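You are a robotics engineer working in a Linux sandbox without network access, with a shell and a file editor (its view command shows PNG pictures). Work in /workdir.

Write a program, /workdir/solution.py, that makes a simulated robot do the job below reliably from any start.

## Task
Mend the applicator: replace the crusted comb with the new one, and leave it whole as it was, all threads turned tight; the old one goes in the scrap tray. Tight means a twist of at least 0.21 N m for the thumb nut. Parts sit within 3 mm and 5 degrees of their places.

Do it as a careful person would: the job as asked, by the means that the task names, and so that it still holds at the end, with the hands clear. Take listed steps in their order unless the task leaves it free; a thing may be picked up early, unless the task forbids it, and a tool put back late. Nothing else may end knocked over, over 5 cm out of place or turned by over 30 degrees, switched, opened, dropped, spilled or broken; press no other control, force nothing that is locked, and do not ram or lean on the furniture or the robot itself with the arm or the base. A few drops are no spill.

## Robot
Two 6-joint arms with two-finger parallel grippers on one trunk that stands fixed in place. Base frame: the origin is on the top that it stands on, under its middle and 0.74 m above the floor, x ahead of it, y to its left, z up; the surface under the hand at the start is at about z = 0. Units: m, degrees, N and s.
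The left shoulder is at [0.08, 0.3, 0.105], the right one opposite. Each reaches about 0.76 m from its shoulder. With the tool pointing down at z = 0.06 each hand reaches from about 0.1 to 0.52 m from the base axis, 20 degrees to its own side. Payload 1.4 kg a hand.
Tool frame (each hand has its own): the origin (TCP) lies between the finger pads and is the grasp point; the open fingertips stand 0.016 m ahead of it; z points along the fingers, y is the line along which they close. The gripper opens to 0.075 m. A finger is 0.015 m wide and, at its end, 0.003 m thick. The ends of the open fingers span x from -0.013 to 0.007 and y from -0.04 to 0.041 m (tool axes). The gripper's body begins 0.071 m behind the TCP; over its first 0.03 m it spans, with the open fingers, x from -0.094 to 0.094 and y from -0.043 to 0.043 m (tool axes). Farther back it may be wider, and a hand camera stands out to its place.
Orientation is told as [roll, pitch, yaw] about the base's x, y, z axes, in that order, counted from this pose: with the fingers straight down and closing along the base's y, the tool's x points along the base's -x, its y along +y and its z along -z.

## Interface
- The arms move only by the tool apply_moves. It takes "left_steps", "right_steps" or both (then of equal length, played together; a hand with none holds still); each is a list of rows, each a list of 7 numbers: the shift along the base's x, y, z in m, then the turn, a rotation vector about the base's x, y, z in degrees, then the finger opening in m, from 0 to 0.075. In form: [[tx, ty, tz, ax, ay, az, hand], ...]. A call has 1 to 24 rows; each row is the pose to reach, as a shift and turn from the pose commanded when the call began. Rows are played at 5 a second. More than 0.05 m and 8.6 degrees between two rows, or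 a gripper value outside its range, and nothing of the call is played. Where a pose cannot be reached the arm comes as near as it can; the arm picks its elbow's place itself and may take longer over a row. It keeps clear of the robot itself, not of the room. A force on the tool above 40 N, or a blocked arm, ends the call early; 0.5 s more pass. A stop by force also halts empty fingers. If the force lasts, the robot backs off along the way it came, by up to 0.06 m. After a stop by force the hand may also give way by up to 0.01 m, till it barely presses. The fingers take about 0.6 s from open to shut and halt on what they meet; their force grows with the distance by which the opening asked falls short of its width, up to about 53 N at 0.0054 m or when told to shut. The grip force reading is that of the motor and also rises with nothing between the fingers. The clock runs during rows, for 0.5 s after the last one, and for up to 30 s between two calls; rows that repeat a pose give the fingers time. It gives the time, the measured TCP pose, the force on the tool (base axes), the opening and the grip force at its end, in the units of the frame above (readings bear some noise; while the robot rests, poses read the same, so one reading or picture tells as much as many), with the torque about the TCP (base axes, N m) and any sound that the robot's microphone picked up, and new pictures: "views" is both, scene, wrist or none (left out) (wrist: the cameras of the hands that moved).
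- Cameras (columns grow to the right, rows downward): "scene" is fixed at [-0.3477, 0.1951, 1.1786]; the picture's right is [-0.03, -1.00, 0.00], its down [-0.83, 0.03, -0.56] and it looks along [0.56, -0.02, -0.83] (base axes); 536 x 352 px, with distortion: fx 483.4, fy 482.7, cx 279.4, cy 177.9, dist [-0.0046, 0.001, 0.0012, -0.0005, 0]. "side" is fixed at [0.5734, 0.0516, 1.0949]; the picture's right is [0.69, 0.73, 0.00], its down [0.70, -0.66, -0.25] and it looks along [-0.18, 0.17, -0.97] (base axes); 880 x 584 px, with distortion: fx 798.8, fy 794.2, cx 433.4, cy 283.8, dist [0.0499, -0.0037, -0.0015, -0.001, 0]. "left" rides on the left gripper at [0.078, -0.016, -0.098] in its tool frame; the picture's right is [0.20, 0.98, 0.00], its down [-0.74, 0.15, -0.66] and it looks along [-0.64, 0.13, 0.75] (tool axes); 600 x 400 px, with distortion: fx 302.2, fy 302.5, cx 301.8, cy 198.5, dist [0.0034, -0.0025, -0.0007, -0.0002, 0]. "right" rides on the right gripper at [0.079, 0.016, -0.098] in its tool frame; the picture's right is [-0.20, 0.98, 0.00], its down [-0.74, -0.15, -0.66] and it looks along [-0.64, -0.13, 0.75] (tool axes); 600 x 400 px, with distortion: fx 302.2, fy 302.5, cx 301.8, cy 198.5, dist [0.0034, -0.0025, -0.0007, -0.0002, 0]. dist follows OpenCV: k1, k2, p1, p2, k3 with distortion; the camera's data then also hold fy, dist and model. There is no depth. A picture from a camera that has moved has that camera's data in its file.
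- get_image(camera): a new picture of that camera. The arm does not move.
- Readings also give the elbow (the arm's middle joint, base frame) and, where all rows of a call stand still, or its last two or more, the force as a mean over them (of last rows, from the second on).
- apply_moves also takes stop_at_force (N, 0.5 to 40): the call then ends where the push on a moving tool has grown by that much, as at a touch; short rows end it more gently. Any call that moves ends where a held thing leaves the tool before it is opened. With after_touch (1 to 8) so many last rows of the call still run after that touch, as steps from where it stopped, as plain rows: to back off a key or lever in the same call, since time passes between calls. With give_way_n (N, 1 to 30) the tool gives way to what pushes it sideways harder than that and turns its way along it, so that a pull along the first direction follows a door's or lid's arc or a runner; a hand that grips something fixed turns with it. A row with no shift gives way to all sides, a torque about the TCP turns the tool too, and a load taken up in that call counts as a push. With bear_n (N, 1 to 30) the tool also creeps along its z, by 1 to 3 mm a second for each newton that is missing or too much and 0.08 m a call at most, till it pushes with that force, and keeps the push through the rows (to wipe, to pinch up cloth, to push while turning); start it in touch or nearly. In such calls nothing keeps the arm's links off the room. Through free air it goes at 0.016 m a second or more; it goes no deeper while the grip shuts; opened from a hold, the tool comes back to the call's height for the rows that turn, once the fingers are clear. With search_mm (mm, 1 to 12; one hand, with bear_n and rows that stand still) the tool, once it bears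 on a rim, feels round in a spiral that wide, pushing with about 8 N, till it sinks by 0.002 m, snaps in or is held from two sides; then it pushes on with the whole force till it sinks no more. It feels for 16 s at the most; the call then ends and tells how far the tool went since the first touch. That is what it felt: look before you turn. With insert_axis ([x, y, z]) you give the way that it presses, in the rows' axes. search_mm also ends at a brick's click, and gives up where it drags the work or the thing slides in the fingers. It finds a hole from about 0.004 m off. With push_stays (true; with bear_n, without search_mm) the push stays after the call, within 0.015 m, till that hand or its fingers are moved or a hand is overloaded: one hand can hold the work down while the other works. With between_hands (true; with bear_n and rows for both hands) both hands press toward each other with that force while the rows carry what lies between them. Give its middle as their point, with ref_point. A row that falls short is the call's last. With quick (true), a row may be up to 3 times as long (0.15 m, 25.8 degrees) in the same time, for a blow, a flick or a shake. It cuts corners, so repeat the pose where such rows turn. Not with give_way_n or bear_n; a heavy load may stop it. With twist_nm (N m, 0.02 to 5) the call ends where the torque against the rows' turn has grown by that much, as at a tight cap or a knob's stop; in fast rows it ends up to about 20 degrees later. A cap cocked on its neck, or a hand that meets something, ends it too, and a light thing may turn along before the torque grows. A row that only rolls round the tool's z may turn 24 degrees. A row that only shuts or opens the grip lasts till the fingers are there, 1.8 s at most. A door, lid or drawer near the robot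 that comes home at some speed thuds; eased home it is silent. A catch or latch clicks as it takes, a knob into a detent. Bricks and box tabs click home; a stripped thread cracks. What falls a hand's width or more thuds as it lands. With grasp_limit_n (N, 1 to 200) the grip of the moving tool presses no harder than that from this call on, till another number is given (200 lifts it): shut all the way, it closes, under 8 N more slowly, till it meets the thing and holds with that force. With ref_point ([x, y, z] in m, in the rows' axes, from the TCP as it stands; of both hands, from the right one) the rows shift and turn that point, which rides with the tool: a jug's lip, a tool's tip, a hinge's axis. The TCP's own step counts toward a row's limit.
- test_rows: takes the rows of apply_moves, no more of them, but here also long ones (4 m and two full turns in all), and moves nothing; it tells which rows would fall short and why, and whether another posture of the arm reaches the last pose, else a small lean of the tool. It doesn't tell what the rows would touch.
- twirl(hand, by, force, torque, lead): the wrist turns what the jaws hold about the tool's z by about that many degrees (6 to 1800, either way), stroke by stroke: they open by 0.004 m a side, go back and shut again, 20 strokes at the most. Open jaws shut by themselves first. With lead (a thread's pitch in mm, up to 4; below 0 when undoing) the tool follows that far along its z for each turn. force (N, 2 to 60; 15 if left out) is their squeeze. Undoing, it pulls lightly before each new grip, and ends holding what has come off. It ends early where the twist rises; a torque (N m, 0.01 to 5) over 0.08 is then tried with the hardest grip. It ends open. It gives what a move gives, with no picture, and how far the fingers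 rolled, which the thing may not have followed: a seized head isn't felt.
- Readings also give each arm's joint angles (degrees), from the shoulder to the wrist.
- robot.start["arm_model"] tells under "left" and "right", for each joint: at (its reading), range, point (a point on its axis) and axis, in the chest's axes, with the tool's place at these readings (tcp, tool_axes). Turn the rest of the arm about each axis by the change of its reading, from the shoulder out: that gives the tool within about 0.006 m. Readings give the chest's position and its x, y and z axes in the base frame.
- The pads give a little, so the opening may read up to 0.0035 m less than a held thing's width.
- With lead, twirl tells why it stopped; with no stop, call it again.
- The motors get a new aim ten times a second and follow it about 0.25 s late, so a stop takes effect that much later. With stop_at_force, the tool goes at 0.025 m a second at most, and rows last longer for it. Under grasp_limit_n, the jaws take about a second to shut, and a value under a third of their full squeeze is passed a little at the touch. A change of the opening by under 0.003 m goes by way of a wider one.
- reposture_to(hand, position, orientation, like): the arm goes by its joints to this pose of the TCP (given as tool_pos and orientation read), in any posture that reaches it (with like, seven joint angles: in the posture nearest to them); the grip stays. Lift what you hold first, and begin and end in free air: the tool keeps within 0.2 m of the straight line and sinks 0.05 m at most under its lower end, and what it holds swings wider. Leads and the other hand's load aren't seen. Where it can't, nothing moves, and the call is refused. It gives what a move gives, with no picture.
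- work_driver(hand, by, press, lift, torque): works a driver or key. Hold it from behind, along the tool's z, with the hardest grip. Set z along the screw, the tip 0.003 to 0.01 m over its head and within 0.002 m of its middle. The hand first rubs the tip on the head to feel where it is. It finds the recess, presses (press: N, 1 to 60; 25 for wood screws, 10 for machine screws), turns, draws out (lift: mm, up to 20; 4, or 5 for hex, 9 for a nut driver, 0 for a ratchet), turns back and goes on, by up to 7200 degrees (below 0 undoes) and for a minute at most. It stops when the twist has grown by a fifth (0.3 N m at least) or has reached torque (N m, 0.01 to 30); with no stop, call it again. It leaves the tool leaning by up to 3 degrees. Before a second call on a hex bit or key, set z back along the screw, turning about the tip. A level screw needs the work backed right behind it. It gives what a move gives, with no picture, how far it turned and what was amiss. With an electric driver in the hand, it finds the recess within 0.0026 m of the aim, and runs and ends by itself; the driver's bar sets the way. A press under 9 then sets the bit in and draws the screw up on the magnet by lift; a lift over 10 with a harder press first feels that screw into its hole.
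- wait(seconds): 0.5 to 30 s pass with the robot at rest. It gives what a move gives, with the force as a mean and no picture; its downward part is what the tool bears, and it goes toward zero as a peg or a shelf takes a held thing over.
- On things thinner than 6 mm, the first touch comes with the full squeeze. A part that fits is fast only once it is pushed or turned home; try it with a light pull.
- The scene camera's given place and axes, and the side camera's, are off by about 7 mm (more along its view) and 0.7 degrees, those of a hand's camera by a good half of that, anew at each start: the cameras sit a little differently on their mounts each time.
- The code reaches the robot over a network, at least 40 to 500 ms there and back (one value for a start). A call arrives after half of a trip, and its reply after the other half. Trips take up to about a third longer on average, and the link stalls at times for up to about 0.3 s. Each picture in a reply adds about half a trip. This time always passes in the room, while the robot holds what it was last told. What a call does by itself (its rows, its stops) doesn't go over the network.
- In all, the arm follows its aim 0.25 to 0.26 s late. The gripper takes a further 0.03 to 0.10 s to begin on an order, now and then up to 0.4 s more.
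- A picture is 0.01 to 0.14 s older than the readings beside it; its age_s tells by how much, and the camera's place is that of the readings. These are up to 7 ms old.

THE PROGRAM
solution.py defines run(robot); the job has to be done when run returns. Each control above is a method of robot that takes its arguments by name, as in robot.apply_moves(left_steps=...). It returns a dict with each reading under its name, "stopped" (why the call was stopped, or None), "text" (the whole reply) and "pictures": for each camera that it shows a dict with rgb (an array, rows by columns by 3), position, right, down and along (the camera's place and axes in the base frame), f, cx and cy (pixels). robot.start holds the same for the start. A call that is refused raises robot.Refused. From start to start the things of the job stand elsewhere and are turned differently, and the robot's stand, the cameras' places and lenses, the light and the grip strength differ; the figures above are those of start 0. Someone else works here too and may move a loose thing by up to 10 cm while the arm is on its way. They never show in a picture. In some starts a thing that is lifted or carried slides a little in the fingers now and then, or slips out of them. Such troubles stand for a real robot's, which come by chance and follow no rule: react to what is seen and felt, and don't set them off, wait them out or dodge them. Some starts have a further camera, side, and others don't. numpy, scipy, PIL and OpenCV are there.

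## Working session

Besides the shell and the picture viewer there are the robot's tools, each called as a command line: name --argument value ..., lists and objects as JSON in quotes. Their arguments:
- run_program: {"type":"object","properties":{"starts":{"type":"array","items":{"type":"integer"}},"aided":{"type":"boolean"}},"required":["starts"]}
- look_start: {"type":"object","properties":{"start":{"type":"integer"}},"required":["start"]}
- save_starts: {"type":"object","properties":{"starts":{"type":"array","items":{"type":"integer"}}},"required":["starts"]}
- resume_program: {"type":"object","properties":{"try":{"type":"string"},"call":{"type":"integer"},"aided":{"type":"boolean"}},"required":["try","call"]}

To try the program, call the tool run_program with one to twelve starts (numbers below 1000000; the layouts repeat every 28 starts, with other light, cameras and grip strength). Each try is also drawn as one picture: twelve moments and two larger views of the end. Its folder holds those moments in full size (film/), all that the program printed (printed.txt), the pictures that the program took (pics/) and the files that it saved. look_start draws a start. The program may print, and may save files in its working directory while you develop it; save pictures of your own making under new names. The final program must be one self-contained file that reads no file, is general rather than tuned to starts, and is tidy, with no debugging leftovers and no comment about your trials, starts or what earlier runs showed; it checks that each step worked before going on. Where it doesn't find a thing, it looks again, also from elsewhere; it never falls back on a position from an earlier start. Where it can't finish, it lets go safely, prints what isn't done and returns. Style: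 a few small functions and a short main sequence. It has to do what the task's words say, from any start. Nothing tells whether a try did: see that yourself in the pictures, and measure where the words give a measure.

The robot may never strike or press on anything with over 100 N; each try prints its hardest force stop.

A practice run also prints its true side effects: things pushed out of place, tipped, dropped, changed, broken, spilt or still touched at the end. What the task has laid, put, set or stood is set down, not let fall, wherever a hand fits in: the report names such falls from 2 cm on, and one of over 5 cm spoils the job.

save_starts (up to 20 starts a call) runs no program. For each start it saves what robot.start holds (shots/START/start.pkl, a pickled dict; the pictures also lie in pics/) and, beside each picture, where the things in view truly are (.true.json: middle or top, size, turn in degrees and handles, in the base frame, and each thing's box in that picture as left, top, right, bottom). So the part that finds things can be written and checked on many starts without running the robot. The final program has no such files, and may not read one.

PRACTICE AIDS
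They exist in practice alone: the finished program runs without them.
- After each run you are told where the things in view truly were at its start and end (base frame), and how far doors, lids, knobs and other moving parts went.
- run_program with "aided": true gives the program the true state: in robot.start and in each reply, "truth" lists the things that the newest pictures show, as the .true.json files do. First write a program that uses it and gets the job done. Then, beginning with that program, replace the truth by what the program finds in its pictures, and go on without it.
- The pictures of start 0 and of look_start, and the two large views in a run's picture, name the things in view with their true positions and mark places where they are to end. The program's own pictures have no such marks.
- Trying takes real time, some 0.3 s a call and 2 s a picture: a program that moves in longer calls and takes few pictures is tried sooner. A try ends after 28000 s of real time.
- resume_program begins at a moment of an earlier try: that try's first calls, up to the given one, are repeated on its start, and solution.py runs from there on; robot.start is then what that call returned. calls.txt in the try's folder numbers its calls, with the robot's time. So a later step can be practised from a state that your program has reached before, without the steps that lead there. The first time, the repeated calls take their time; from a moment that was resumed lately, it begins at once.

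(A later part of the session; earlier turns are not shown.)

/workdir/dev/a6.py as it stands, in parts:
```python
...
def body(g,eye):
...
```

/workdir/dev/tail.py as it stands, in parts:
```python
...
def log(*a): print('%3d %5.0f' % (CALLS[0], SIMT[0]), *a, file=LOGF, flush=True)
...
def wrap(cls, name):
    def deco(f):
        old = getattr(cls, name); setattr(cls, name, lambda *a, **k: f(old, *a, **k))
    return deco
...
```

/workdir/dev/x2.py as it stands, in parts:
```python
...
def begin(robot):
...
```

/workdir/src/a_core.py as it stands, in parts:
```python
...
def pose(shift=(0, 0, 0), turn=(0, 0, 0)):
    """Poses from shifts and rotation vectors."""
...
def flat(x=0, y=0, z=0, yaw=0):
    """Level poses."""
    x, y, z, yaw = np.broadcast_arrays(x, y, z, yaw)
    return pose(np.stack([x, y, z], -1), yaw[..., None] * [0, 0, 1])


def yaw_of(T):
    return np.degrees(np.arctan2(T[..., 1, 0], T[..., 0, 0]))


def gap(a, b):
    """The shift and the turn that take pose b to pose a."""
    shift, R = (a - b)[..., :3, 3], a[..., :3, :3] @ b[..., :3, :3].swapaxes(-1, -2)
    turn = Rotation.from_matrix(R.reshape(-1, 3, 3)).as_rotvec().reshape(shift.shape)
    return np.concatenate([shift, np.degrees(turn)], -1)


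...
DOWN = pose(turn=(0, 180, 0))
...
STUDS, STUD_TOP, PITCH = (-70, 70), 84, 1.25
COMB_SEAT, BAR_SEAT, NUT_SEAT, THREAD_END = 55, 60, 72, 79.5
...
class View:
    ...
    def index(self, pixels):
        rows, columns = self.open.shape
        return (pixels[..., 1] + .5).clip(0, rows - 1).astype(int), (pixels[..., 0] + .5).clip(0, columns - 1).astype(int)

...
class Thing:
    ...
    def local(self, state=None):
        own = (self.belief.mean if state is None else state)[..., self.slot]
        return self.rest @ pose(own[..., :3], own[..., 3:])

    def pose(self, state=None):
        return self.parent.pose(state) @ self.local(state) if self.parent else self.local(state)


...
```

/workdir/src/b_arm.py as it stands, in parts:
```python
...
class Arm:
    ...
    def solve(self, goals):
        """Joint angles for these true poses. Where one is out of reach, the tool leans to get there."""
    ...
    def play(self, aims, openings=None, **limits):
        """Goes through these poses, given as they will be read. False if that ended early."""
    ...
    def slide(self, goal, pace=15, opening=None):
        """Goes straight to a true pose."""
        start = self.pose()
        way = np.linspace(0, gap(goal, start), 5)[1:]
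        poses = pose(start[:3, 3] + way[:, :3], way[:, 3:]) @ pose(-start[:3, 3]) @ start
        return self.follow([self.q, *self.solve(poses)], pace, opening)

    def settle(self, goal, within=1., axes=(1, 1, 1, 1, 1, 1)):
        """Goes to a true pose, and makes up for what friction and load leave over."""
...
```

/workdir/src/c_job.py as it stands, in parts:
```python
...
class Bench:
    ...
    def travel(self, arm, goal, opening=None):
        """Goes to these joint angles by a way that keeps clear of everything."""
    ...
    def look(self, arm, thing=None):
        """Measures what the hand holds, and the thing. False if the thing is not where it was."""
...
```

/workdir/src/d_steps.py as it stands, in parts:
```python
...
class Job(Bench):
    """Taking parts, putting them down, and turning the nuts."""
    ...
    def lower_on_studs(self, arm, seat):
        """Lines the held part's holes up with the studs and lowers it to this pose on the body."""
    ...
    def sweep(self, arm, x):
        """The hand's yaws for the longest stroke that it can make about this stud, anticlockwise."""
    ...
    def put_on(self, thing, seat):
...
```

```bash
cd /workdir && cat src/d_steps.py; cat build.sh sl.sh dev/tail.py dev/x2.py
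```

```text
# ---------------------------------------------------------------- the steps

class Job(Bench):
    """Taking parts, putting them down, and turning the nuts."""

    def grasps(self, thing, plain):
        """Tool poses in the part's axes, and a cost for each. A plain grasp is upright and keeps a hole in view."""
        y, z, _ = GRIPS[thing.shape]
        if thing.shape is NUT:
            return flat(0, y, z, np.arange(0, 360, 30)) @ DOWN, np.zeros(12)
        along, lean, yaw = (grid([20], [0], (0, 180)) if plain else grid(range(-40, 41, 20), range(-24, 25, 8), (0, 180))).T
        grasps = flat(0, y, z, yaw) @ flat(-along) @ pose(turn=np.outer(lean, (0, 1, 0))) @ DOWN
        return grasps, abs(along - 10) / 3 + abs(lean)

    def gape(self, thing):
        return GRIPS[thing.shape][2] + (9 if thing.parent is self.body and thing.shape is not COMB else 18)

    def free_places(self, thing):
        """Poses on bare table, near the applicator and clear of everything else, with a cost for each."""
        x, y = self.body.pose()[:2, 3]
        places = flat(*RANDOM.uniform([100, y - 330, 0, 0], [x + 100, y + 330, 0, 360], (2500, 4)).T)
        points = moved(places, np.vstack([marks for _, _, marks in thing.shape.marks])[::2] * [1, 1, 0])
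        bare = np.max([view.colour_at('table', points) for view in self.views], 0).mean(1)
        room = self.distance(points, thing).min(1)
        reach = norm(places[:, :2, 3] - self.arms[0].pivots[0, :2], axis=1)
        costs = norm(places[:, :2, 3] - (x, y), axis=1) / 15 + abs(reach - 290) / 8 + (45 - room).clip(0) + 100 * (1 - bare)
        best = [i for i in np.argsort(costs) if room[i] > 8][:80]
        return places[best], costs[best]

    def tray_places(self, thing):
        x, y, yaw = grid((-12, 0, 12), (-12, 0, 12), (0, 180)).T
        return self.tray.pose() @ flat(x, y, TRAY_FLOOR, yaw) @ flat(y=6), abs(x) + abs(y)

    def plan(self, thing, places, costs, plain=False, beneath=()):
        """The easiest arm, grasp and place for moving the thing; None if there is none."""
        grasps, fuss = self.grasps(thing, plain)
        best, choice = np.inf, None
        for arm in self.arms[:1] if beneath else self.arms:
            taking = fuss + self.effort(arm, thing.pose() @ grasps, self.gape(thing), *self.group(thing))
            usable = taking < best
            if usable.any() and len(places):
                total = taking[usable] + costs[:, None] + self.effort(arm, places[:, None] @ grasps[usable],
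                                                                      self.gape(thing), thing, *beneath)
                i, j = np.unravel_index(total.argmin(), total.shape)
                if total[i, j] < best:
                    best, choice = total[i, j], (arm, grasps[usable][j], places[i])
        return choice

    def reach_for(self, arm, thing, grasp):
        """Brings the open fingers around the thing, and looks at each stage whether it is still there."""
        self.travel(arm, arm.solve(flat(z=50) @ thing.pose() @ grasp), self.gape(thing))
        for height in (20, 0, 0):
            if not thing.parent:
                thing.belief.loosen(thing.slot, LAID)
            if not self.look(arm, thing):
                raise Failed(f'the {thing.name} is not where it was')
            arm.settle(flat(z=height) @ thing.pose() @ grasp, 1.5)

    def clasp(self, arm, thing):
        arm.grip(0)
        if not self.holds(arm, thing):
            raise Failed(f'the fingers missed the {thing.name}')
        arm.held = thing.put(arm, inv(arm.pose()) @ thing.pose(), IN_HAND)

    def lift(self, arm):
        arm.slide(flat(z=45) @ arm.pose(), 8)
        self.look(arm)

    def release(self, arm, parent, rest, doubt):
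        thing, arm.held = arm.held.put(parent, rest, doubt), None
        arm.grip(self.gape(thing))

    def set_down(self, arm, place):
        thing = arm.held
        self.travel(arm, arm.solve(flat(z=45) @ place @ inv(thing.local())))
        self.look(arm)
        arm.slide(flat(z=-3) @ place @ inv(thing.local()), 7)
        if not self.holds(arm, thing) or thing.pose()[2, 3] > place[2, 3] + 9:
            raise Failed(f'the {thing.name} did not come down')
        self.release(arm, None, flat(*thing.pose()[:2, 3], place[2, 3], yaw_of(place)), LAID)
        arm.slide(flat(z=50) @ arm.pose())
        if not self.look(arm, thing):
            raise Failed(f'the {thing.name} does not lie where it was put')

    def lower_on_studs(self, arm, seat):
        """Lines the held part's holes up with the studs and lowers it to this pose on the body."""
        thing = arm.held

        def tool(z, x=0, y=0):
            return self.body.pose() @ flat(x, y, z - seat[2, 3]) @ seat @ inv(thing.local())

        def where():
            return gap(inv(self.body.pose()) @ thing.pose(), seat)
        self.travel(arm, arm.solve(tool(STUD_TOP + 14, y=-18 - thing.shape.blocks[:, 1, 1].max()) @ flat(-12)))
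        self.look(arm, self.body)
        arm.slide(tool(STUD_TOP + 12))
        for attempt in range(4):
            arm.settle(tool(STUD_TOP + 4))
            self.look(arm, self.body)
            arm.settle(tool(STUD_TOP + 3), .8)
            log('ABOVE', where())
            arm.slide(tool(STUD_TOP - 9), 2)
            log('DOWN', where())
            self.look(arm, self.body)
            log('SEEN', where())
            if where()[2] + seat[2, 3] > STUD_TOP - 3:
                spiral = np.r_[np.linspace(1.5, 4.5, 22), 2, 0] * np.exp(1j * np.arange(24) * .8)
                arm.play(arm.reading(arm.solve(tool(STUD_TOP - 7, spiral.real, spiral.imag))))
                log('WIGGLED', where())
                self.look(arm, self.body)
            if where()[2] + seat[2, 3] < STUD_TOP - 3:
                arm.slide(tool(seat[2, 3] - 4), 4)
                log('SEATED', where())
                self.look(arm, self.body)
                if where()[2] < 2.5:
                    return
            arm.slide(tool(STUD_TOP + 8), 6)
        raise Failed(f'the {thing.name} does not go on the studs')

    def sweep(self, arm, x):
        """The hand's yaws for the longest stroke that it can make about this stud, anticlockwise."""
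        for rows in (10, 8, 6, 4):
            yaws = np.arange(0, 360, 5)[:, None] + 23 * np.arange(rows + 1)
            effort = self.effort(arm, self.body.pose() @ flat(x, 0, 100, yaws) @ DOWN, 40, *self.assembly()).sum(1)
            if effort.min() < np.inf:
                return yaws[effort.argmin()]
        raise Failed('there is no room to turn the nut')

    def rolls(self, arm, nut, yaws, lift=0):
        """Aims that follow the nut along its thread while the hand rolls through these yaws."""
        x, y, z = nut.local()[:3, 3]
        heights = z + GRIPS[NUT][1] + lift + PITCH * (yaws - yaws[0]) / 360
        aims, middle = arm.reading(arm.solve(self.body.pose() @ flat(x, y, heights, yaws) @ DOWN)), len(yaws) // 2
        aims[:, :3, :3] = (aims[middle] @ flat(yaw=yaws[middle] - yaws))[:, :3, :3]
        return aims

    def wind_back(self, arm, nut, aims, squeeze):
        """Lets go of the nut, rolls back to the first of these aims and takes hold again."""
        now = norm(gap(aims, arm.aim)[:, 3:], axis=1).argmin()
        arm.play([arm.aim, *aims[now::-1], aims[0], aims[0]], [self.gape(nut)] * (now + 3) + [GRIPS[NUT][2] - squeeze])
        if not self.holds(arm, nut):
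            raise Failed(f'the fingers missed the {nut.name}')

    def unscrew(self, arm, nut):
        """Turns the nut until a light pull takes it along."""
        yaws = self.sweep(arm, nut.rest[0, 3])
        self.reach_for(arm, nut, flat(0, 0, GRIPS[NUT][1], yaws[0]) @ DOWN)
        for _ in range(int(12 * 360 / np.ptp(yaws))):
            aims = self.rolls(arm, nut, yaws)
            self.wind_back(arm, nut, aims, 5)
            arm.play(aims)
            nut.rest[2, 3] = min(nut.rest[2, 3] + PITCH * np.ptp(yaws) / 360, THREAD_END)
            if nut.rest[2, 3] == THREAD_END:
                height = arm.read[2, 3]
                arm.play(flat(z=[4, 8, 12]) @ aims[-1])
                if arm.read[2, 3] > height + 6:
                    nut.put(None, arm.pose() @ DOWN @ flat(z=-GRIPS[NUT][1]), 0)
                    return self.clasp(arm, nut)
                arm.play([aims[-1]])
        raise Failed(f'the {nut.name} does not come off')

    def screw_on(self, arm, nut, x):
        yaws = self.sweep(arm, x)[::-1]
        self.lower_on_studs(arm, flat(x, 0, THREAD_END, yaws[0] - yaw_of(inv(nut.local()) @ DOWN)))
        arm.held = None
        nut.put(self.body, flat(x, 0, THREAD_END), .2)
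        for stroke in range(14):
            aims = self.rolls(arm, nut, yaws, -2)
            if stroke:
                self.wind_back(arm, nut, aims, 3)
            if not arm.play(aims, twist_nm=.2):
                break
            nut.rest[2, 3] = max(nut.rest[2, 3] - PITCH * np.ptp(yaws) / 360, NUT_SEAT)
            nut.belief.loosen(nut.slot, [0, 0, 1, 0, 0, 0])
            self.look(arm, nut)
        self.look(arm, nut)
        arm.grip(self.gape(nut))
        arm.slide(flat(z=40) @ arm.pose())

    def take_off(self, thing, places):
        arm = self.arms[0]
        if thing.shape is NUT:
            self.unscrew(arm, thing)
            places, costs = places(thing)
            place = places[(costs + self.effort(arm, places @ inv(thing.local()), self.gape(thing))).argmin()]
        else:
            arm, grasp, place = self.plan(thing, *places(thing))
            self.reach_for(arm, thing, grasp)
            self.clasp(arm, thing)
        self.lift(arm)
        self.set_down(arm, place)

    def put_on(self, thing, seat):
        for attempt in range(3):
            seats = self.body.pose() @ seat @ flat(yaw=np.arange(0, 360 if thing.shape is NUT else 1, 90))
            arm, grasp, _ = self.plan(thing, seats, np.zeros(len(seats)), True, self.assembly())
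            try:
                self.reach_for(arm, thing, grasp)
                self.clasp(arm, thing)
                self.lift(arm)
                break
            except Failed:
                arm.held = None
                arm.slide(flat(z=50) @ arm.pose())
                thing.rest = None
                self.find(thing)
        if thing.shape is NUT:
            return self.screw_on(arm, thing, seat[0, 3])
        self.lower_on_studs(arm, seat)
        self.release(arm, self.body, seat, SEATED)
        arm.slide(flat(z=45) @ arm.pose())
        self.look(arm, thing)
        self.travel(*self.viewpoint(self.body), WIDE)
        self.look(arm, thing)
#!/bin/bash
# usage: build.sh [checkpoint]
cd /workdir; (cat src/a_core.py src/b_arm.py src/c_job.py src/d_steps.py dev/tail.py; echo "RESUME = '$1'"; cat dev/x2.py) > solution.py
#!/bin/bash
# compact log
sed -E 's/ +/ /g; s/\[ /[/g; s/ \]/]/g; s/<f//g; s/ j \[[^]]*\]//; s/ off \[[^]]*\]//; s/merit -?[0-9]+ //; s/ [0-9.]+s$//; s/lower_on_studs/L/; s/, / /g' | cut -c1-${1:-200}


# ================================================================ development hooks
import pickle, time, os
np.set_printoptions(suppress=True, linewidth=200, precision=1)
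LOGF = open('log.txt', 'w'); CALLS = [0]; PICS = [0]; LASTTRUTH = [None]; BENCH = [None]; T0 = time.time(); SIMT = [0]
def log(*a): print('%3d %5.0f' % (CALLS[0], SIMT[0]), *a, file=LOGF, flush=True)
class Spy:
    def __init__(s, robot): s.r = robot; s.start = robot.start; s.Refused = robot.Refused
    def __getstate__(s): return {}
    def apply_moves(s, **k): CALLS[0] += 1; r = s.r.apply_moves(**k); SIMT[0] = r['t']; return r
    def wait(s, **k): CALLS[0] += 1; return s.r.wait(**k)
    def get_image(s, **k):
        CALLS[0] += 1; r = s.r.get_image(**k); LASTTRUTH[0] = r.get('truth'); return r
def wrap(cls, name):
    def deco(f):
        old = getattr(cls, name); setattr(cls, name, lambda *a, **k: f(old, *a, **k))
    return deco
@wrap(View, '__init__')
def _(old, s, p): old(s, p); s.picture = p; s.call = CALLS[0]
View.__getstate__ = lambda s: (s.picture, s.pose, s.open)
def _set(s, st): s.__init__(st[0]); s.pose, s.open = st[1:]
View.__setstate__ = _set
@wrap(Arm, 'play')
def _(old, s, aims, *a, **k):
    import sys
    ok = old(s, aims, *a, **k); r = s.reply; h = s.side
    f = sys._getframe(2); names = []
    while f and len(names) < 3:
        if f.f_code.co_name not in ('follow', '_', '<lambda>'): names.append(f.f_code.co_name)
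        f = f.f_back
    log(h[0], '<'.join(names), len(aims), 'at', s.pose()[:3, 3], 'err', gap(s.read, aims[-1]), 'F', r[h + '_force'], 'Mz', r[h + '_moment'][2], 'w %.1f' % s.width, r[h + '_finger_force'], 'j', s.q[3:], k or '', r['stopped'] or '',
        {k: v for k, v in r.items() if not k.startswith(('left_', 'right_', 'left joints', 'right joints', 'chest', 't', 'pictures', 'stopped'))} or '')
    return ok
@wrap(EdgeFit, 'best')
def _(old, s):
    t = time.process_time(); before = s.belief.mean.copy(); r = old(s); v = s.view
    state = r[2] if r[2] is not None else before
    th = s.things[0]; arm = s.camera.parent
    d = gap(inv(arm.pose(state)) @ th.pose(state), inv(arm.pose(before)) @ th.pose(before))
    edges = s.visible(state); n = sum(map(len, edges))
    log('   fit', th.name, len(s.things), 'n', n, 'merit %.0f share %.2f' % r[:2], 'change', d, 'local', gap(th.local(state) @ (DOWN if th.parent else pose()), pose()) if th.name != 'fingers' else state[s.camera.slot], 'off', state[arm.offsets], '%.1fs' % (time.process_time() - t))
    if not hasattr(v, 'im'): v.im = cv2.resize(v.picture['rgb'][..., ::-1], None, fx=2, fy=2, interpolation=cv2.INTER_CUBIC)
    if n:
        for u in s.project(edges, state): cv2.circle(v.im, tuple(np.round(((u + .5) * 2 - .5) * 16).astype(int).tolist()), 14, (0, 255, 255) if r[1] > .42 else (255, 0, 255), -1, cv2.LINE_AA, 4)
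    cv2.imwrite('fit%03d.jpg' % v.call, v.im)
    return r
def traced(cls, *names):
    for name in names:
        def f(old, s, *a, name=name, **k):
            log('>', name, *[x.name for x in a if isinstance(x, Thing)]); t = time.process_time()
            try: return old(s, *a, **k)
            except Failed as e: log('!! FAILED', name, e); raise
        if hasattr(cls, name): wrap(cls, name)(f)
traced(Bench, 'find', 'recognise')
traced(Job, 'reach_for', 'lift', 'unscrew', 'set_down', 'lower_on_studs', 'screw_on', 'recover', 'plan', 'tighten')
@wrap(Bench, 'look')
def _(old, s, arm, thing=None):
    try: return old(s, arm, thing)
    finally:
        t = arm.held or thing
        if LASTTRUTH[0] and hasattr(s, 'A'):
            mine = inv(s.body.pose()) @ t.pose(); out = []
            for u in LASTTRUTH[0]:
                if u['name'][-3:] == t.name[-3:] and (u['name'] == t.name or t.shape is NUT):
                    T = inv(s.A) @ flat(*(1000 * np.array(u['centre'])), u['yaw']) @ flat(0, 6 * (t.shape is COMB), -500 * u['size'][2]); out.append((norm((T - mine)[:3, 3]), T, u['tilt']))
            if out:
                _, T, tilt = min(out, key=lambda o: o[0]); log('   TRUTH', t.name, T[:3, 3], yaw_of(T).round(), tilt, 'mine', mine[:3, 3], yaw_of(mine).round(1))
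def checkpoint(job, k):
    views, job.views = job.views, job.views[:5]
    pickle.dump(job.__dict__, open('ck%02d_call%03d.pkl' % (k, CALLS[0]), 'wb')); job.views = views

import sys, types
_m = types.ModuleType('sol'); sys.modules['sol'] = _m
for _c in (Arm, Belief, Thing, View, Shape, Spy): _c.__module__ = 'sol'; setattr(_m, _c.__name__, _c)
def named(n): return globals()[n]
named.__module__ = 'sol'; _m.named = named
_names = {id(globals()[n]): n for n in 'BODY FITTING COMB BAR NUT TRAY LEAFLET'.split()}
Shape.__reduce_ex__ = lambda s, p: (named, (_names[id(s)],)) if id(s) in _names else object.__reduce_ex__(s, p)
def begin(robot):
    spy = Spy(robot)
    if RESUME:
        job = Job.__new__(Job); job.__dict__ = pickle.load(open(RESUME, 'rb')); job.robot = spy
        for a in job.arms: a.robot = spy
        CALLS[0] = int(RESUME[-7:-4]); return job, int(RESUME[-14:-12])
    job = Job(spy)
    for u in robot.start.get('truth', ()):
        if u['name'] == 'clamp bar': job.A = flat(*(1000 * np.array(u['centre'][:2])), 0, u['yaw'])
    return job, 0
def run(robot):
    job, first = begin(robot)
    steps = [job.survey, lambda: job.take_off(job.nuts[0], job.free_places), lambda: job.take_off(job.nuts[1], job.free_places),
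             lambda: job.take_off(job.bar, job.free_places), lambda: job.take_off(job.old, job.tray_places),
             lambda: job.put_on(job.new, flat(z=COMB_SEAT)), lambda: job.put_on(job.bar, flat(z=BAR_SEAT)),
             lambda: job.put_on(job.nuts[1], flat(70, 0, NUT_SEAT)), lambda: job.put_on(job.nuts[0], flat(-70, 0, NUT_SEAT))]
    for k in range(first, len(steps)):
        checkpoint(job, k); log('=== STEP', k); steps[k]()
```

```bash
cd /workdir && ls runs/ | tail -20; ls runs/013_start18 | head -80 | tr '\n' ' '; sed -n '/STEP 7/,$p' runs/013_start18/log.txt | ./sl.sh 170 | head -90
```

```text
011_start0
011_start10
011_start14
011_start15
011_start17
011_start2
011_start20
011_start21
011_start24
011_start26
011_start3
011_start8
012_start0
012_start18
012_start22
012_start9
013_start0
013_start18
013_start22
013_start9
calls.txt ck00_call000.pkl ck01_call010.pkl ck02_call048.pkl ck03_call086.pkl ck04_call102.pkl ck05_call120.pkl ck06_call150.pkl ck07_call181.pkl film film.png fit000.jpg fit002.jpg fit006.jpg fit008.jpg fit010.jpg fit012.jpg fit014.jpg fit017.jpg fit042.jpg fit044.jpg fit048.jpg fit050.jpg fit052.jpg fit054.jpg fit079.jpg fit082.jpg fit086.jpg fit088.jpg fit090.jpg fit092.jpg fit096.jpg fit098.jpg fit102.jpg fit104.jpg fit107.jpg fit109.jpg fit113.jpg fit116.jpg fit120.jpg fit122.jpg fit125.jpg fit127.jpg fit131.jpg fit134.jpg fit140.jpg fit143.jpg fit145.jpg fit148.jpg fit150.jpg fit152.jpg fit156.jpg fit158.jpg fit162.jpg fit164.jpg fit168.jpg fit174.jpg fit176.jpg fit179.jpg fit181.jpg fit183.jpg fit187.jpg fit190.jpg fit195.jpg fit198.jpg fit201.jpg fit209.jpg fit211.jpg fit215.jpg fit218.jpg fit220.jpg fit224.jpg fit228.jpg fit230.jpg fit233.jpg fit236.jpg fit238.jpg log.txt pics printed.txt 181 338 === STEP 7
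181 338 > plan second nut
181 338 > reach_for second nut
182 342 l travel<reach_for 11 at [170.4 33.8 78.2] err [2. -2.5 5.2 0. 0.4 -0.2] F [2.5 -3.5 2.4] Mz 0.0 w 47.1 0.0 
183 342 fit second nut 1 n 107 share 0.80 change [1.1 -0.3 0.1 0. -0. -0.] local [168.4 37.1 -0. -0. -0. -109.5]
183 342 TRUTH second nut [202.9 -72.8 0.] -54.0 0 mine [204.1 -73.3 -0.2] 25.8
184 344 l slide<settle<reach_for 3 at [169.6 36. 50.2] err [1.1 -1.2 7.2 0.1 0.4 -0.1] F [0.3 -0.4 0.9] Mz 0.02 w 47.1 0.0 
185 345 l slide<settle<reach_for 1 at [169.6 36.7 48.1] err [1.1 -0.5 5.1 0.2 0.5 -0.1] F [0.4 0.3 0.4] Mz 0.0 w 47.1 0.1 
186 346 l slide<settle<reach_for 1 at [168.5 36.5 44.7] err [0.1 -0.6 1.7 0.1 0.4 -0.2] F [-0.5 3.3 0.4] Mz -0.04 w 47.1 0.0 
187 346 fit second nut 1 n 107 share 0.76 change [-0.3 -0.5 0.7 0. 0. 0.] local [167.9 37.1 -0. -0. 0. -109.5]
187 346 TRUTH second nut [202.9 -72.8 0.] -54.0 0 mine [204.5 -73.7 -0.2] 25.8
188 347 l slide<settle<reach_for 2 at [169.2 36.8 25.2] err [1.2 -0.3 2.2 -0.1 0.4 -0.1] F [0.8 -3.4 0.7] Mz 0.06 w 47.1 0.1 
189 348 l slide<settle<reach_for 1 at [166.9 37.6 23.2] err [-0.9 0.5 0.3 0.3 0.1 -0.3] F [0.0 0.2 -0.3] Mz -0.01 w 47.1 0.1 
190 348 fit second nut 1 n 107 share 0.71 change [0. 0.4 0.1 0.1 0.1 0.] local [168.3 36.9 -0. -0. 0. -109.5]
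190 348 TRUTH second nut [202.9 -72.8 0.] -54.0 0 mine [204.4 -73.3 -0.2] 25.8
191 350 l slide<settle<reach_for 1 at [166.7 37.8 22.9] err [-1.5 0.9 0.1 0.3 0.1 -0.3] F [0.6 0.2 0.0] Mz -0.03 w 47.1 0.1 
192 350 l slide<settle<reach_for 1 at [167.4 36.8 22.6] err [-0.8 -0.1 -0.3 -0. 0.1 0.] F [0.1 -1.4 -0.7] Mz -0.02 w 47.1 0.1 
193 352 l grip<clasp<put_on 1 at [167.7 37. 22.5] err [-0.5 0.1 -0.4 0.1 0. 0.] F [-0.6 0.4 -0.1] Mz -0.05 w 28.1 57.1 
193 352 > lift
194 353 l slide<lift 6 at [166.9 37.3 62.1] err [-0.8 0.3 -5.4 0.3 0.1 -0.1] F [0.0 0.3 -1.2] Mz -0.02 w 28.1 56.3 
195 353 fit second nut 1 n 65 share 0.78 change [-0.6 0. 1.4 0.1 -0.2 0.] local [-0.6 0.6 23.9 0. -0.2 0.]
195 353 TRUTH second nut [203.6 -73.5 39.] -54.0 0 mine [205.3 -73.9 38.] 25.7
195 353 > screw_on second nut
195 353 > L
197 361 l travel<L 25 at [295.2 112.8 116.8] err [-1. -0.4 -4.9 0.4 0.5 -0.2] F [-4.3 1.9 -3.5] Mz 0.0 w 28.1 57.1 
198 361 fit second nut 1 n 65 share 0.56 change [-0.5 0. 0.7 -0. -0.3 -0.] local [-1.1 0.6 24.7 -0. -0.6 0.]
198 361 fit applicator 4 n 690 share 0.55 change [-1.6 1.9 1. -1.2 -0.4 -0.3] local [365.1 128.4 -0. -0.1 0.1 -135.3]
198 361 TRUTH second nut [62.2 -35.4 94.] 130.0 0 mine [60.9 -39.3 92.] -150.4
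199 363 l slide<L 3 at [315.1 78.3 117.9] err [-0.8 0.3 -2.7 0.3 0. 0.2] F [-5.4 4.2 -4.2] Mz -0.07 w 28.1 56.8 
200 364 l slide<settle<L 1 at [315.4 78.6 111.9] err [-0.5 0.6 -0.7 0.3 -0.1 0.2] F [1.2 -0.9 1.5] Mz -0.02 w 28.1 57.3 
201 364 fit second nut 1 n 65 share 0.57 change [0.1 0. -0.1 0.1 0.4 0.] local [-1. 0.6 24.6 0.1 -0.1 0.]
201 364 fit applicator 4 n 888 share 0.47 change [0.9 -0.2 0.4 0.2 0.1 0.3] local [365.2 128.5 -0. -0.1 0.1 -135.5]
201 364 TRUTH second nut [70.7 2.8 89.] 131.0 1 mine [69.3 -0.7 87.7] -149.5
202 365 l slide<settle<L 1 at [315.3 79.2 111.3] err [-0.5 1. -0.2 0.1 0.1 0.2] F [-0.5 0.1 0.5] Mz -0.01 w 28.1 57.1 
203 366 l slide<settle<L 1 at [315.3 79. 110.6] err [-0.5 0.8 -0.9 0.2 0.3 0.2] F [-0.5 1.9 -1.0] Mz -0.02 w 28.1 56.3 
204 367 l slide<settle<L 1 at [315.1 78.6 109.8] err [-0.7 0.4 -1.6 0.2 0.5 0.1] F [-1.3 0.7 -1.4] Mz 0.01 w 28.1 57.0 
205 368 l slide<settle<L 1 at [316.4 77.8 110.] err [0.6 -0.4 -1.6 -0. 0.1 -0.1] F [0.8 -0.2 -0.6] Mz 0.03 w 28.1 56.6 
206 369 l slide<settle<L 1 at [316.2 77.6 110.] err [0.4 -0.5 -1.6 0.1 0. -0.] F [1.0 -0.2 0.5] Mz -0.02 w 28.1 56.9 
207 370 l slide<settle<L 1 at [316.1 77.5 110.] err [0.3 -0.6 -1.6 0.1 0. -0.] F [-0.2 -0.6 -1.5] Mz 0.0 w 28.1 56.2 
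207 370 ABOVE [0.3 0.6 5.9 -0.1 0. -0.]
208 372 l slide<L 6 at [315.8 77.3 107.] err [0. -0.9 7.1 -0.4 -0.7 -0.] F [4.4 -1.3 6.3] Mz -0.04 w 28.1 57.2 
208 372 DOWN [0.6 0.9 2.9 0.7 0.2 -0.]
209 372 fit second nut 1 n 65 share 0.52 change [0.3 -0.1 -0.2 0. 0.3 0.] local [-0.7 0.5 24.3 0.1 0.2 0.]
209 372 fit applicator 4 n 880 share 0.48 change [0.3 -0.2 -0. 0.1 0. 0.1] local [365.2 128.5 -0. -0.1 0.1 -135.5]
209 372 TRUTH second nut [71.4 3.5 84.] 130.0 0 mine [70.6 1.1 82.6] -150.0
209 372 SEEN [0.6 1.1 3.1 0.8 -0.1 0.1]
210 378 l L<screw_on 24 at [315.5 76.5 107.] err [-0.2 -1.9 5.2 -1. -0.7 -0.1] F [-1.3 1.2 0.7] Mz -0.03 w 28.1 57.1 
210 378 WIGGLED [1.6 1.7 3.1 1.2 -0.2 -0.2]
211 378 fit second nut 1 n 65 share 0.54 change [0.4 -0. -0.4 0.1 0.2 0.] local [-0.2 0.5 24. 0.2 0.4 0.]
211 378 fit applicator 4 n 880 share 0.49 change [-0.1 0.3 -0.3 -0.1 0.1 -0.] local [365.2 128.5 -0. -0.1 0.1 -135.5]
211 378 TRUTH second nut [72.8 4.9 84.] 130.0 0 mine [72. 2.1 82.6] -150.2
212 380 l slide<L 3 at [315.5 77.7 117.6] err [-0.3 -1. 1.3 -0.4 -0.7 -0.1] F [-1.9 1.3 -1.1] Mz -0.03 w 28.1 56.6 
213 380 l slide<settle<L 1 at [316. 77.1 116.6] err [0.2 -1.6 4.3 -0.6 -0.7 -0.1] F [0.4 0.1 0.4] Mz -0.03 w 28.1 56.9 
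214 381 l slide<settle<L 1 at [315.5 78.8 112.3] err [-0.4 0.1 0.3 -0.1 -0.1 -0.] F [0.6 -1.0 0.7] Mz 0.01 w 28.1 56.5 
215 381 fit second nut 1 n 63 share 0.50 change [0.1 -0.2 -0.1 -0.1 0.5 0.] local [-0.1 0.3 23.8 0.1 0.9 0.]
215 381 fit applicator 4 n 884 share 0.50 change [-0.3 -0.4 -0.3 0. 0. -0.] local [365.2 128.5 -0. -0.1 0.1 -135.5]
215 381 TRUTH second nut [71.4 2.1 90.] 130.0 1 mine [70.8 -0.3 88.2] -150.0
216 383 l slide<settle<L 1 at [315.2 78.7 111.5] err [-0.4 -0. 0.6 -0.2 -0.1 -0.1] F [1.1 -0.5 1.1] Mz -0.02 w 28.1 57.5 
216 383 ABOVE [0.3 -0.2 8.2 0.2 -0. -0.1]
217 385 l slide<L 6 at [315.1 78.9 106.] err [-0.4 0.2 7. -0.3 -0.4 -0.1] F [2.3 -0.5 4.8] Mz -0.02 w 28.1 57.1 
217 385 DOWN [0.2 -0.3 2.7 0.5 0.1 -0.1]
218 385 fit second nut 1 n 63 share 0.52 change [0.2 -0.1 -0.2 -0.1 0.4 0.] local [0.1 0.2 23.6 0. 1.3 0.]
218 385 fit applicator 4 n 876 share 0.51 change [0.3 0.1 -0.1 -0. 0. 0.1] local [365.1 128.5 -0. -0.1 0.1 -135.5]
218 385 TRUTH second nut [71.4 2.1 84.] 131.0 1 mine [70. -0.1 82.2] -150.1
218 385 SEEN [0. -0.1 2.7 0.6 -0.3 -0.1]
219 391 l L<screw_on 24 at [314.5 77.6 106.] err [-0.9 -1.3 5.1 -0.7 -0.3 -0.2] F [-2.3 1.8 1.5] Mz 0.0 w 28.1 56.7 
219 391 WIGGLED [1.7 0.5 2.8 0.7 -0.2 -0.3]
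220 391 fit second nut 1 n 63 share 0.56 change [0.5 -0.1 -0.4 -0.1 0.3 0.] local [0.5 0.1 23.2 -0. 1.7 0.]
220 391 fit applicator 4 n 875 share 0.51 change [-0.2 0.4 -0.2 -0.1 0. -0.1] local [365.1 128.5 -0. -0.1 0.1 -135.5]
220 391 TRUTH second nut [72.8 3.5 84.] 130.0 1 mine [72.1 1.1 82.5] -150.4
221 392 l slide<L 3 at [314.5 77.9 116.5] err [-0.9 -1.2 1.1 -0.6 -0.3 -0.3] F [-3.9 4.0 -3.7] Mz -0.09 w 28.1 57.1 
222 393 l slide<settle<L 1 at [315.6 77.9 113.1] err [0.2 -1.2 1.8 -0.3 -0.1 -0.3] F [0.6 0.4 0.3] Mz -0.05 w 28.1 57.4 
223 394 l slide<settle<L 1 at [314.9 79.1 110.5] err [-0.6 -0. -0.7 -0.1 0.3 0.1] F [-0.3 0.0 -0.8] Mz -0.04 w 28.1 57.5 
224 394 fit second nut 1 n 63 share 0.57 change [-0.1 0. 0.1 0. -0.2 -0.] local [0.4 0.1 23.3 0. 1.5 0.]
224 394 fit applicator 4 n 875 share 0.51 change [0.3 0.1 0.1 -0.1 0.1 0.] local [365.1 128.5 -0. -0.1 0.1 -135.5]
224 394 TRUTH second nut [70.7 1.4 89.] 131.0 2 mine [70.3 -0.5 87.2] -149.9
225 396 l slide<settle<L 1 at [314.8 79.6 110.] err [-0.6 0.5 -0.2 0.3 0.1 0.1] F [0.0 0.5 0.1] Mz 0.01 w 28.1 56.4 
226 397 l slide<settle<L 1 at [315.9 79.7 109.8] err [0.4 0.6 -0.4 0.2 0. 0.2] F [0.9 -0.6 0.2] Mz 0.02 w 28.1 56.5 
226 397 ABOVE [-0.8 -0.2 7. -0.1 0.1 0.2]
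227 398 l slide<L 6 at [315.7 79. 105.2] err [0.2 -0. 6.9 0.1 -0.2 -0.] F [2.4 -1.9 7.2] Mz 0.02 w 28.1 57.1 
227 398 DOWN [-0.2 0.2 2.4 0.1 0.2 -0.]
228 398 fit second nut 1 n 63 share 0.57 change [0.1 -0. -0. -0. 0.1 0.] local [0.5 0.1 23.3 0. 1.6 0.]
228 398 fit applicator 4 n 870 share 0.53 change [0.1 -0.4 0.1 0. 0. -0.] local [365.1 128.5 -0. -0.1 0.1 -135.5]
228 398 TRUTH second nut [71.4 2.1 84.] 131.0 2 mine [70. -0.1 82.] -150.1
228 398 SEEN [0. -0.1 2.5 0.1 0.2 -0.]
229 404 l L<screw_on 24 at [315.1 79.2 105.5] err [-0.3 0.1 4.9 -0.7 -0.5 -0.2] F [-1.2 1.0 2.5] Mz -0.01 w 28.1 57.2 
229 404 WIGGLED [0.2 0. 2.7 0.9 -0.1 -0.2]
230 404 fit second nut 1 n 63 share 0.53 change [0.1 -0. -0.2 -0. 0.1 0.] local [0.6 0. 23.1 0. 1.7 0.]
230 404 fit applicator 4 n 873 share 0.54 change [-0. 0.1 -0.2 -0. -0. -0.] local [365.1 128.5 -0. -0.1 0.1 -135.5]
230 404 TRUTH second nut [71.4 2.1 84.] 130.0 1 mine [70.3 0.2 82.3] -150.3
```

```bash
cd /workdir && cat dev/fake.py; ls shots/0 shots/0/pics; cat shots/0/pics/*left*.true.json | head -c 2500
```

```text
# kinematic stand-in for the robot: shows start pictures only
import pickle,sys,os,time
src=open('solution.py').read();os.makedirs('tmp/fake',exist_ok=True)
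start=pickle.load(open(f'shots/{sys.argv[1]}/start.pkl','rb'));os.chdir('tmp/fake');exec(src)
class Fake:
    class Refused(Exception):pass
    def __init__(s):
        s.start=start;s.arms={h:Arm(s,h,Belief()) for h in('left','right')};s.rep={k:v for k,v in start.items() if k not in('arm_model','pictures')}
    def apply_moves(s,**k):
        for h,a in s.arms.items():
            if h+'_steps' in k:
                rows=np.array(k[h+'_steps']);assert len(rows)<=24;r=rows[-1];T=pose(a.aim[:3,3]+r[:3]*1000,r[3:6])@pose(-a.aim[:3,3])@a.aim;a.aim=T;q=a.solve(T);T=a.reading(q)
                s.rep={**s.rep,h+'_tool_pos':T[:3,3]/1000,h+'_orientation':Rotation.from_matrix((T@DOWN)[:3,:3]).as_euler('xyz',degrees=True),h+'_opening':r[6],h+'_joint angles':np.insert(q,2,0),'t':s.rep['t']+.2*len(rows)+.7}
        return s.rep
    def get_image(s,camera):return {'pictures':start['pictures']}
import json
th={}
for c in start['pictures']: th.update({t['name']:t for t in json.load(open(f'../../shots/{sys.argv[1]}/pics/000_{c}.true.json'))['things']})
def tp(n):return flat(*(1000*np.array(th[n]['centre'][:2])),0,th[n]['yaw'])
def find(s,t,views=()):
    t.put(None,tp({'applicator':'clamp bar'}.get(t.name,t.name))@flat(y=6*(t.shape is COMB)),SPOTTED);s.travel(*s.viewpoint(t),WIDE)
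Bench.find=find;Bench.look=lambda *a,**k:True;Bench.holds=staticmethod(lambda a,t:True)
t=time.time()
try:run(Fake())
finally:print(time.time()-t)
shots/0:
pics
start.pkl

shots/0/pics:
000_left.json
000_left.png
000_left.true.json
000_right.json
000_right.png
000_right.true.json
000_scene.json
000_scene.png
000_scene.true.json
000_side.json
000_side.png
000_side.true.json
{"time_s": 0.0, "things": [{"name": "new comb", "centre": [0.201, -0.023, 0.011], "size": [0.21, 0.08, 0.022], "yaw": -119.0, "tilt": 0, "foot_top_z": [0.0, 0.022]}, {"name": "clamp bar", "centre": [0.403, 0.163, 0.066], "size": [0.21, 0.026, 0.012], "yaw": -135.0, "tilt": 0, "foot_top_z": [0.06, 0.072], "box": [-8, 17, 214, 218]}, {"name": "thumb nut", "centre": [0.453, 0.212, 0.081], "size": [0.03, 0.03, 0.018], "yaw": -135.0, "tilt": 0, "foot_top_z": [0.072, 0.09], "box": [121, 183, 172, 222]}, {"name": "thumb nut", "centre": [0.354, 0.113, 0.081], "size": [0.03, 0.03, 0.018], "yaw": -135.0, "tilt": 0, "foot_top_z": [0.072, 0.09]}, {"name": "crusted comb", "centre": [0.399, 0.167, 0.066], "size": [0.21, 0.08, 0.022], "yaw": -135.0, "tilt": 0, "foot_top_z": [0.055, 0.077], "box": [-8, -6, 248, 225]}, {"name": "comb scrap", "top": [0.619, 0.4, 0.004], "size": [0.264, 0.134], "yaw": -135.0}, {"name": "duct tape", "centre": [0.297, -0.438, 0.024], "size": [0.115, 0.115, 0.048], "yaw": -135.0, "tilt": 0, "foot_top_z": [0.0, 0.048]}, {"name": "applicator leaflet", "centre": [0.527, -0.087, 0.133], "size": [0.42, 0.193, 0.265], "yaw": -144.0, "tilt": 0, "foot_top_z": [0.0, 0.265], "box": [-8, 185, 89, 403]}, {"name": "scrap tray", "centre": [0.619, 0.4, 0.015], "size": [0.27, 0.14, 0.03], "yaw": -135.0, "tilt": 0, "foot_top_z": [0.0, 0.03], "box": [235, 192, 363, 329]}]}
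```

```bash
cd /workdir && df -h . | tail -1; du -sh runs; sed -n '/STEP 1/,/STEP 2/p' runs/013_start9/log.txt | grep -E "unscrew" | ./sl.sh 170 | sed -n '8,22p'; sed -n '/STEP 7/,$p' runs/013_start9/log.txt | grep -E " screw_on" | ./sl.sh 190 | head -30; cat runs/013_start9/calls.txt | tail -3 | cut -c1-400
```

```text
/dev/vda        252G  2.4G   79G   3% /
718M	runs
 26 60 l wind_back<unscrew 14 at [270.3 314.2 97.2] err [-0.8 -0.7 -0. 0. 0.1 -0.2] F [-0.9 0.7 0.0] Mz 0.01 w 29.4 31.6 
 27 63 l unscrew<take_off 11 at [270.9 318.1 98.5] err [-0.2 3.2 0.5 1.2 0.9 -0.2] F [3.1 0.5 1.7] Mz -0.06 w 29.0 31.1 
 28 68 l wind_back<unscrew 14 at [270. 313.8 97.2] err [-1.1 -1.1 -0.8 0.1 0.1 -0.2] F [0.2 -0.1 0.5] Mz 0.02 w 28.4 26.2 
 29 71 l unscrew<take_off 11 at [270.8 318.8 98.7] err [-0.3 3.9 -0.1 1.5 0.7 -0.3] F [5.3 3.3 4.0] Mz -0.08 w 28.4 25.9 
 30 75 l wind_back<unscrew 14 at [270. 314.3 98.1] err [-1.1 -0.6 -0.7 -0.1 0. -0.1] F [-0.7 -2.0 0.2] Mz 0.05 w 29.1 30.9 
 31 78 l unscrew<take_off 11 at [270.7 318.4 99.5] err [-0.5 3.5 -0.1 1.4 0.8 -0.3] F [3.6 1.7 3.4] Mz -0.09 w 28.8 31.1 
 32 82 l wind_back<unscrew 14 at [270. 314.2 99.5] err [-1.1 -0.7 -0.1 -0.3 -0. 0.] F [-2.3 -0.3 0.6] Mz 0.1 w 29.0 30.6 
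 33 85 l unscrew<take_off 11 at [270.7 317.7 101.1] err [-0.4 2.8 0.7 1.5 0.9 -0.1] F [3.0 1.8 2.0] Mz -0.1 w 29.0 30.7 
 34 90 l wind_back<unscrew 14 at [270. 314.1 99.9] err [-1.1 -0.8 -0.5 0.3 0.2 0.] F [-1.2 -0.1 -0.2] Mz 0.02 w 28.3 26.0 
 35 93 l unscrew<take_off 11 at [270.9 318.9 101.2] err [-0.2 4. 0. 1.5 0.9 -0.] F [2.8 1.9 3.7] Mz -0.11 w 28.3 26.4 
 36 97 l wind_back<unscrew 14 at [270.1 313.4 101.1] err [-0.9 -1.5 -0.1 0.1 0.2 -0.2] F [0.1 1.0 -0.6] Mz -0.03 w 29.2 30.9 
 37 100 l unscrew<take_off 11 at [270.9 317.6 102.3] err [-0.2 2.7 0.3 1.5 0.7 -0.2] F [3.0 3.7 3.1] Mz -0.13 w 28.8 30.7 
 38 105 l wind_back<unscrew 14 at [270. 313.9 101.7] err [-1.1 -1. -0.3 -0.2 0.3 -0.1] F [0.0 0.0 0.5] Mz 0.08 w 29.1 31.3 
 39 108 l unscrew<take_off 11 at [270.8 317.5 103.3] err [-0.3 2.6 0.5 1.5 0.4 -0.2] F [-4.0 1.7 0.1] Mz -0.06 w 29.2 31.2 
 40 109 l unscrew<take_off 3 at [269.6 316.8 110.6] err [-1.5 1.9 -4.2 1.1 0.8 0.1] F [0.4 -0.1 -0.6] Mz -0.03 w 29.1 32.0 
197 392 > screw_on second nut
213 414 l screw_on<put_on 11 at [269.3 174.9 100.9] err [-0.4 -0.1 1.7 0.4 -3. -132.6] F [1.2 -1.9 0.0] Mz -0.04 w 29.0 53.3 {'twist_nm': 0.2} stopped in row 3 (left hand): the torque grew b
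236 453 > screw_on first nut
254 487 l screw_on<put_on 11 at [270.2 314.5 101.3] err [-0.3 -2.2 1.8 0.2 1. 0.6] F [3.1 -0.7 1.7] Mz 0.09 w 28.5 52.4 {'twist_nm': 0.2} 
257 496 l screw_on<put_on 11 at [271.2 319.3 99.6] err [0.9 2.7 1.2 1.5 0.5 0.7] F [3.5 1.5 0.9] Mz 0.09 w 29.3 20.6 {'twist_nm': 0.2} 
260 505 l screw_on<put_on 11 at [271.1 320.6 99.] err [0.8 4. 1.5 2. 0.7 1.1] F [2.4 1.7 1.0] Mz 0.09 w 28.7 13.7 {'twist_nm': 0.2} 
263 514 l screw_on<put_on 11 at [271.1 321.2 97.] err [0.8 4.6 0.6 2.2 0.6 1.] F [-2.2 3.9 -0.3] Mz 0.11 w 29.4 20.5 {'twist_nm': 0.2} 
266 524 l screw_on<put_on 11 at [271.8 321. 97.] err [1.6 4.4 1.5 2.1 0.5 1.2] F [2.1 2.2 0.9] Mz 0.11 w 28.8 15.1 {'twist_nm': 0.2} 
269 532 l screw_on<put_on 11 at [271.4 321.6 96.2] err [1.2 5.1 1.3 2. 0.7 1.1] F [3.2 1.7 0.1] Mz 0.09 w 29.5 20.6 {'twist_nm': 0.2} 
272 540 l screw_on<put_on 11 at [271.2 320.5 94.9] err [1.1 4. 0.9 1.7 0.6 1.] F [1.5 1.9 0.5] Mz 0.06 w 29.2 15.7 {'twist_nm': 0.2} 
275 549 l screw_on<put_on 11 at [271.2 320.6 94.7] err [1. 4.1 1.5 1.8 0.8 1.] F [-1.4 1.2 0.0] Mz 0.1 w 29.1 15.2 {'twist_nm': 0.2} 
278 558 l screw_on<put_on 11 at [271.5 321.5 93.7] err [1.3 5. 1.4 2.2 0.6 1.] F [2.3 3.4 0.2] Mz 0.11 w 29.5 18.1 {'twist_nm': 0.2} 
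281 566 l screw_on<put_on 11 at [265.5 319.1 92.9] err [-4.7 3.6 0.3 -0.3 1.8 105.2] F [0.6 0.7 -0.2] Mz -0.15 w 28.7 16.2 {'twist_nm': 0.2} stopped in row 7 (left hand): the torque grew by 
282 566.4 s get_image
283 568.2 s apply_moves
284 569.7 s apply_moves
```

```bash
cd /workdir && python - <<'E'
s=open('dev/tail.py').read()
s=s.replace("""        t = arm.held or thing
        if LASTTRUTH""","""        t = arm.held or thing
        if DATA:
            p = dict(arm.last.picture); p['rgb'] = cv2.imencode('.png', p['rgb'])[1]
            pickle.dump(dict(picture=p, open=np.packbits(arm.last.open), camera=arm.camera.pose(), tool=arm.pose(), read=arm.read, q=arm.q, width=arm.width, truth=LASTTRUTH[0], held=arm.held and arm.held.name, thing=thing and thing.name,
                things={u.name: (u.pose(), getattr(u.parent, 'name', u.parent and 'arm')) for u in s.things if u.rest is not None}), open('data%03d.pkl' % CALLS[0], 'wb'))
        if LASTTRUTH""")
s=s.replace("def checkpoint(","""DATA = True
@wrap(Arm, 'view')
def _(old, s, *a): s.last = old(s, *a); return s.last
def checkpoint(""")
open('dev/tail.py','w').write(s)
x=open('dev/x2.py').read()
i=x.index('def run(robot)')
open('dev/head.py','w').write(x[:i]); open('dev/x2.py','w').write(x[i:])
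open('build.sh','w').write('''#!/bin/bash
# usage: build.sh dev/xN.py [checkpoint]
cd /workdir; (cat src/a_core.py src/b_arm.py src/c_job.py src/d_steps.py dev/tail.py; echo "RESUME = '$2'"; cat dev/head.py $1) > solution.py
''')
E
cat > dev/x3.py <<'E'
def lower(self, arm, seat):
    thing = arm.held
    def tool(z, x=0, y=0): return self.body.pose() @ flat(x, y, z - seat[2, 3]) @ seat @ inv(thing.local())
    def where(): return gap(inv(self.body.pose()) @ thing.pose(), seat)
    self.travel(arm, arm.solve(tool(STUD_TOP + 14, y=-33) @ flat(-12)))
    self.look(arm, self.body)
    arm.slide(tool(STUD_TOP + 12))
    for dx, dy, bear, mm in ((0, 0, 4, 5), (2, 0, 4, 5), (-4, -2, 4, 5), (-1, -6, 4, 6), (0, 1.5, 2, 8), (2.5, -2, 2, 8), (-1, -2, 4, 5)):
        arm.slide(tool(STUD_TOP + 8), 6)
        arm.settle(tool(STUD_TOP + 3, dx, dy), .8)
        arm.slide(tool(STUD_TOP - 4, dx, dy), 2)
        self.look(arm, self.body)
        log('DOWN', dx, dy, where())
        arm.play([arm.aim] * 2, bear_n=bear, search_mm=mm); log(arm.reply['text'][-100:], [l for l in arm.reply['text'].split('\n') if 'sank' in l or 'touch' in l or 'command' in l])
        arm.aim = arm.read
        self.look(arm, self.body)
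        log('SEARCHED', where())
        arm.play([arm.aim])
Job.lower_on_studs = lower
def screw_on(self, arm, nut, x):
    yaws = self.sweep(arm, x)[::-1]
    self.lower_on_studs(arm, flat(x, 0, THREAD_END, yaws[0] - yaw_of(inv(nut.local()) @ DOWN)))
Job.screw_on = screw_on
def run(robot):
    job, first = begin(robot)
    job.put_on(job.nuts[1], flat(70, 0, NUT_SEAT))
E
./build.sh dev/x3.py /workdir/runs/013_start18/ck07_call181.pkl
```

```text
(no output)
```

resume_program --try "013_start18" --call 181 --aided true

```text
start 18: the program ran to its end; ended at 544 s after 93 calls; force stops 0; side effects: comb nut1 is still touched; picture: runs/014_start18/film.png
truly, at the start (base frame, m): new comb middle [0.211, 0.227, 0.011], turned 50.0 degrees; clamp bar middle [0.368, 0.127, 0.066], turned -135.0 degrees; thumb nut middle [0.417, 0.177, 0.081], turned -135.0 degrees; thumb nut middle [0.318, 0.078, 0.081], turned -135.0 degrees; crusted comb middle [0.363, 0.132, 0.066], turned -135.0 degrees; comb scrap top [0.583, 0.364, 0.004], turned -135.0 degrees; duct tape middle [0.262, -0.474, 0.024], turned -135.0 degrees; scrap tray middle [0.583, 0.364, 0.015], turned -135.0 degrees; applicator leaflet middle [0.493, -0.13, 0.133], turned -126.0 degrees
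truly, at the end (base frame, m): new comb middle [0.365, 0.131, 0.066], turned -135.0 degrees; clamp bar middle [0.368, 0.126, 0.066], turned -135.0 degrees; thumb nut middle [0.357, 0.328, 0.009], turned -90.0 degrees; thumb nut middle [0.318, 0.078, 0.088], turned -2.0 degrees; crusted comb middle [0.58, 0.356, 0.015], turned 45.0 degrees; comb scrap top [0.583, 0.364, 0.004], turned -135.0 degrees; duct tape middle [0.262, -0.474, 0.024], turned -135.0 degrees; applicator leaflet middle [0.493, -0.13, 0.133], turned -126.0 degrees; scrap tray middle [0.583, 0.364, 0.015], turned -135.0 degrees
```

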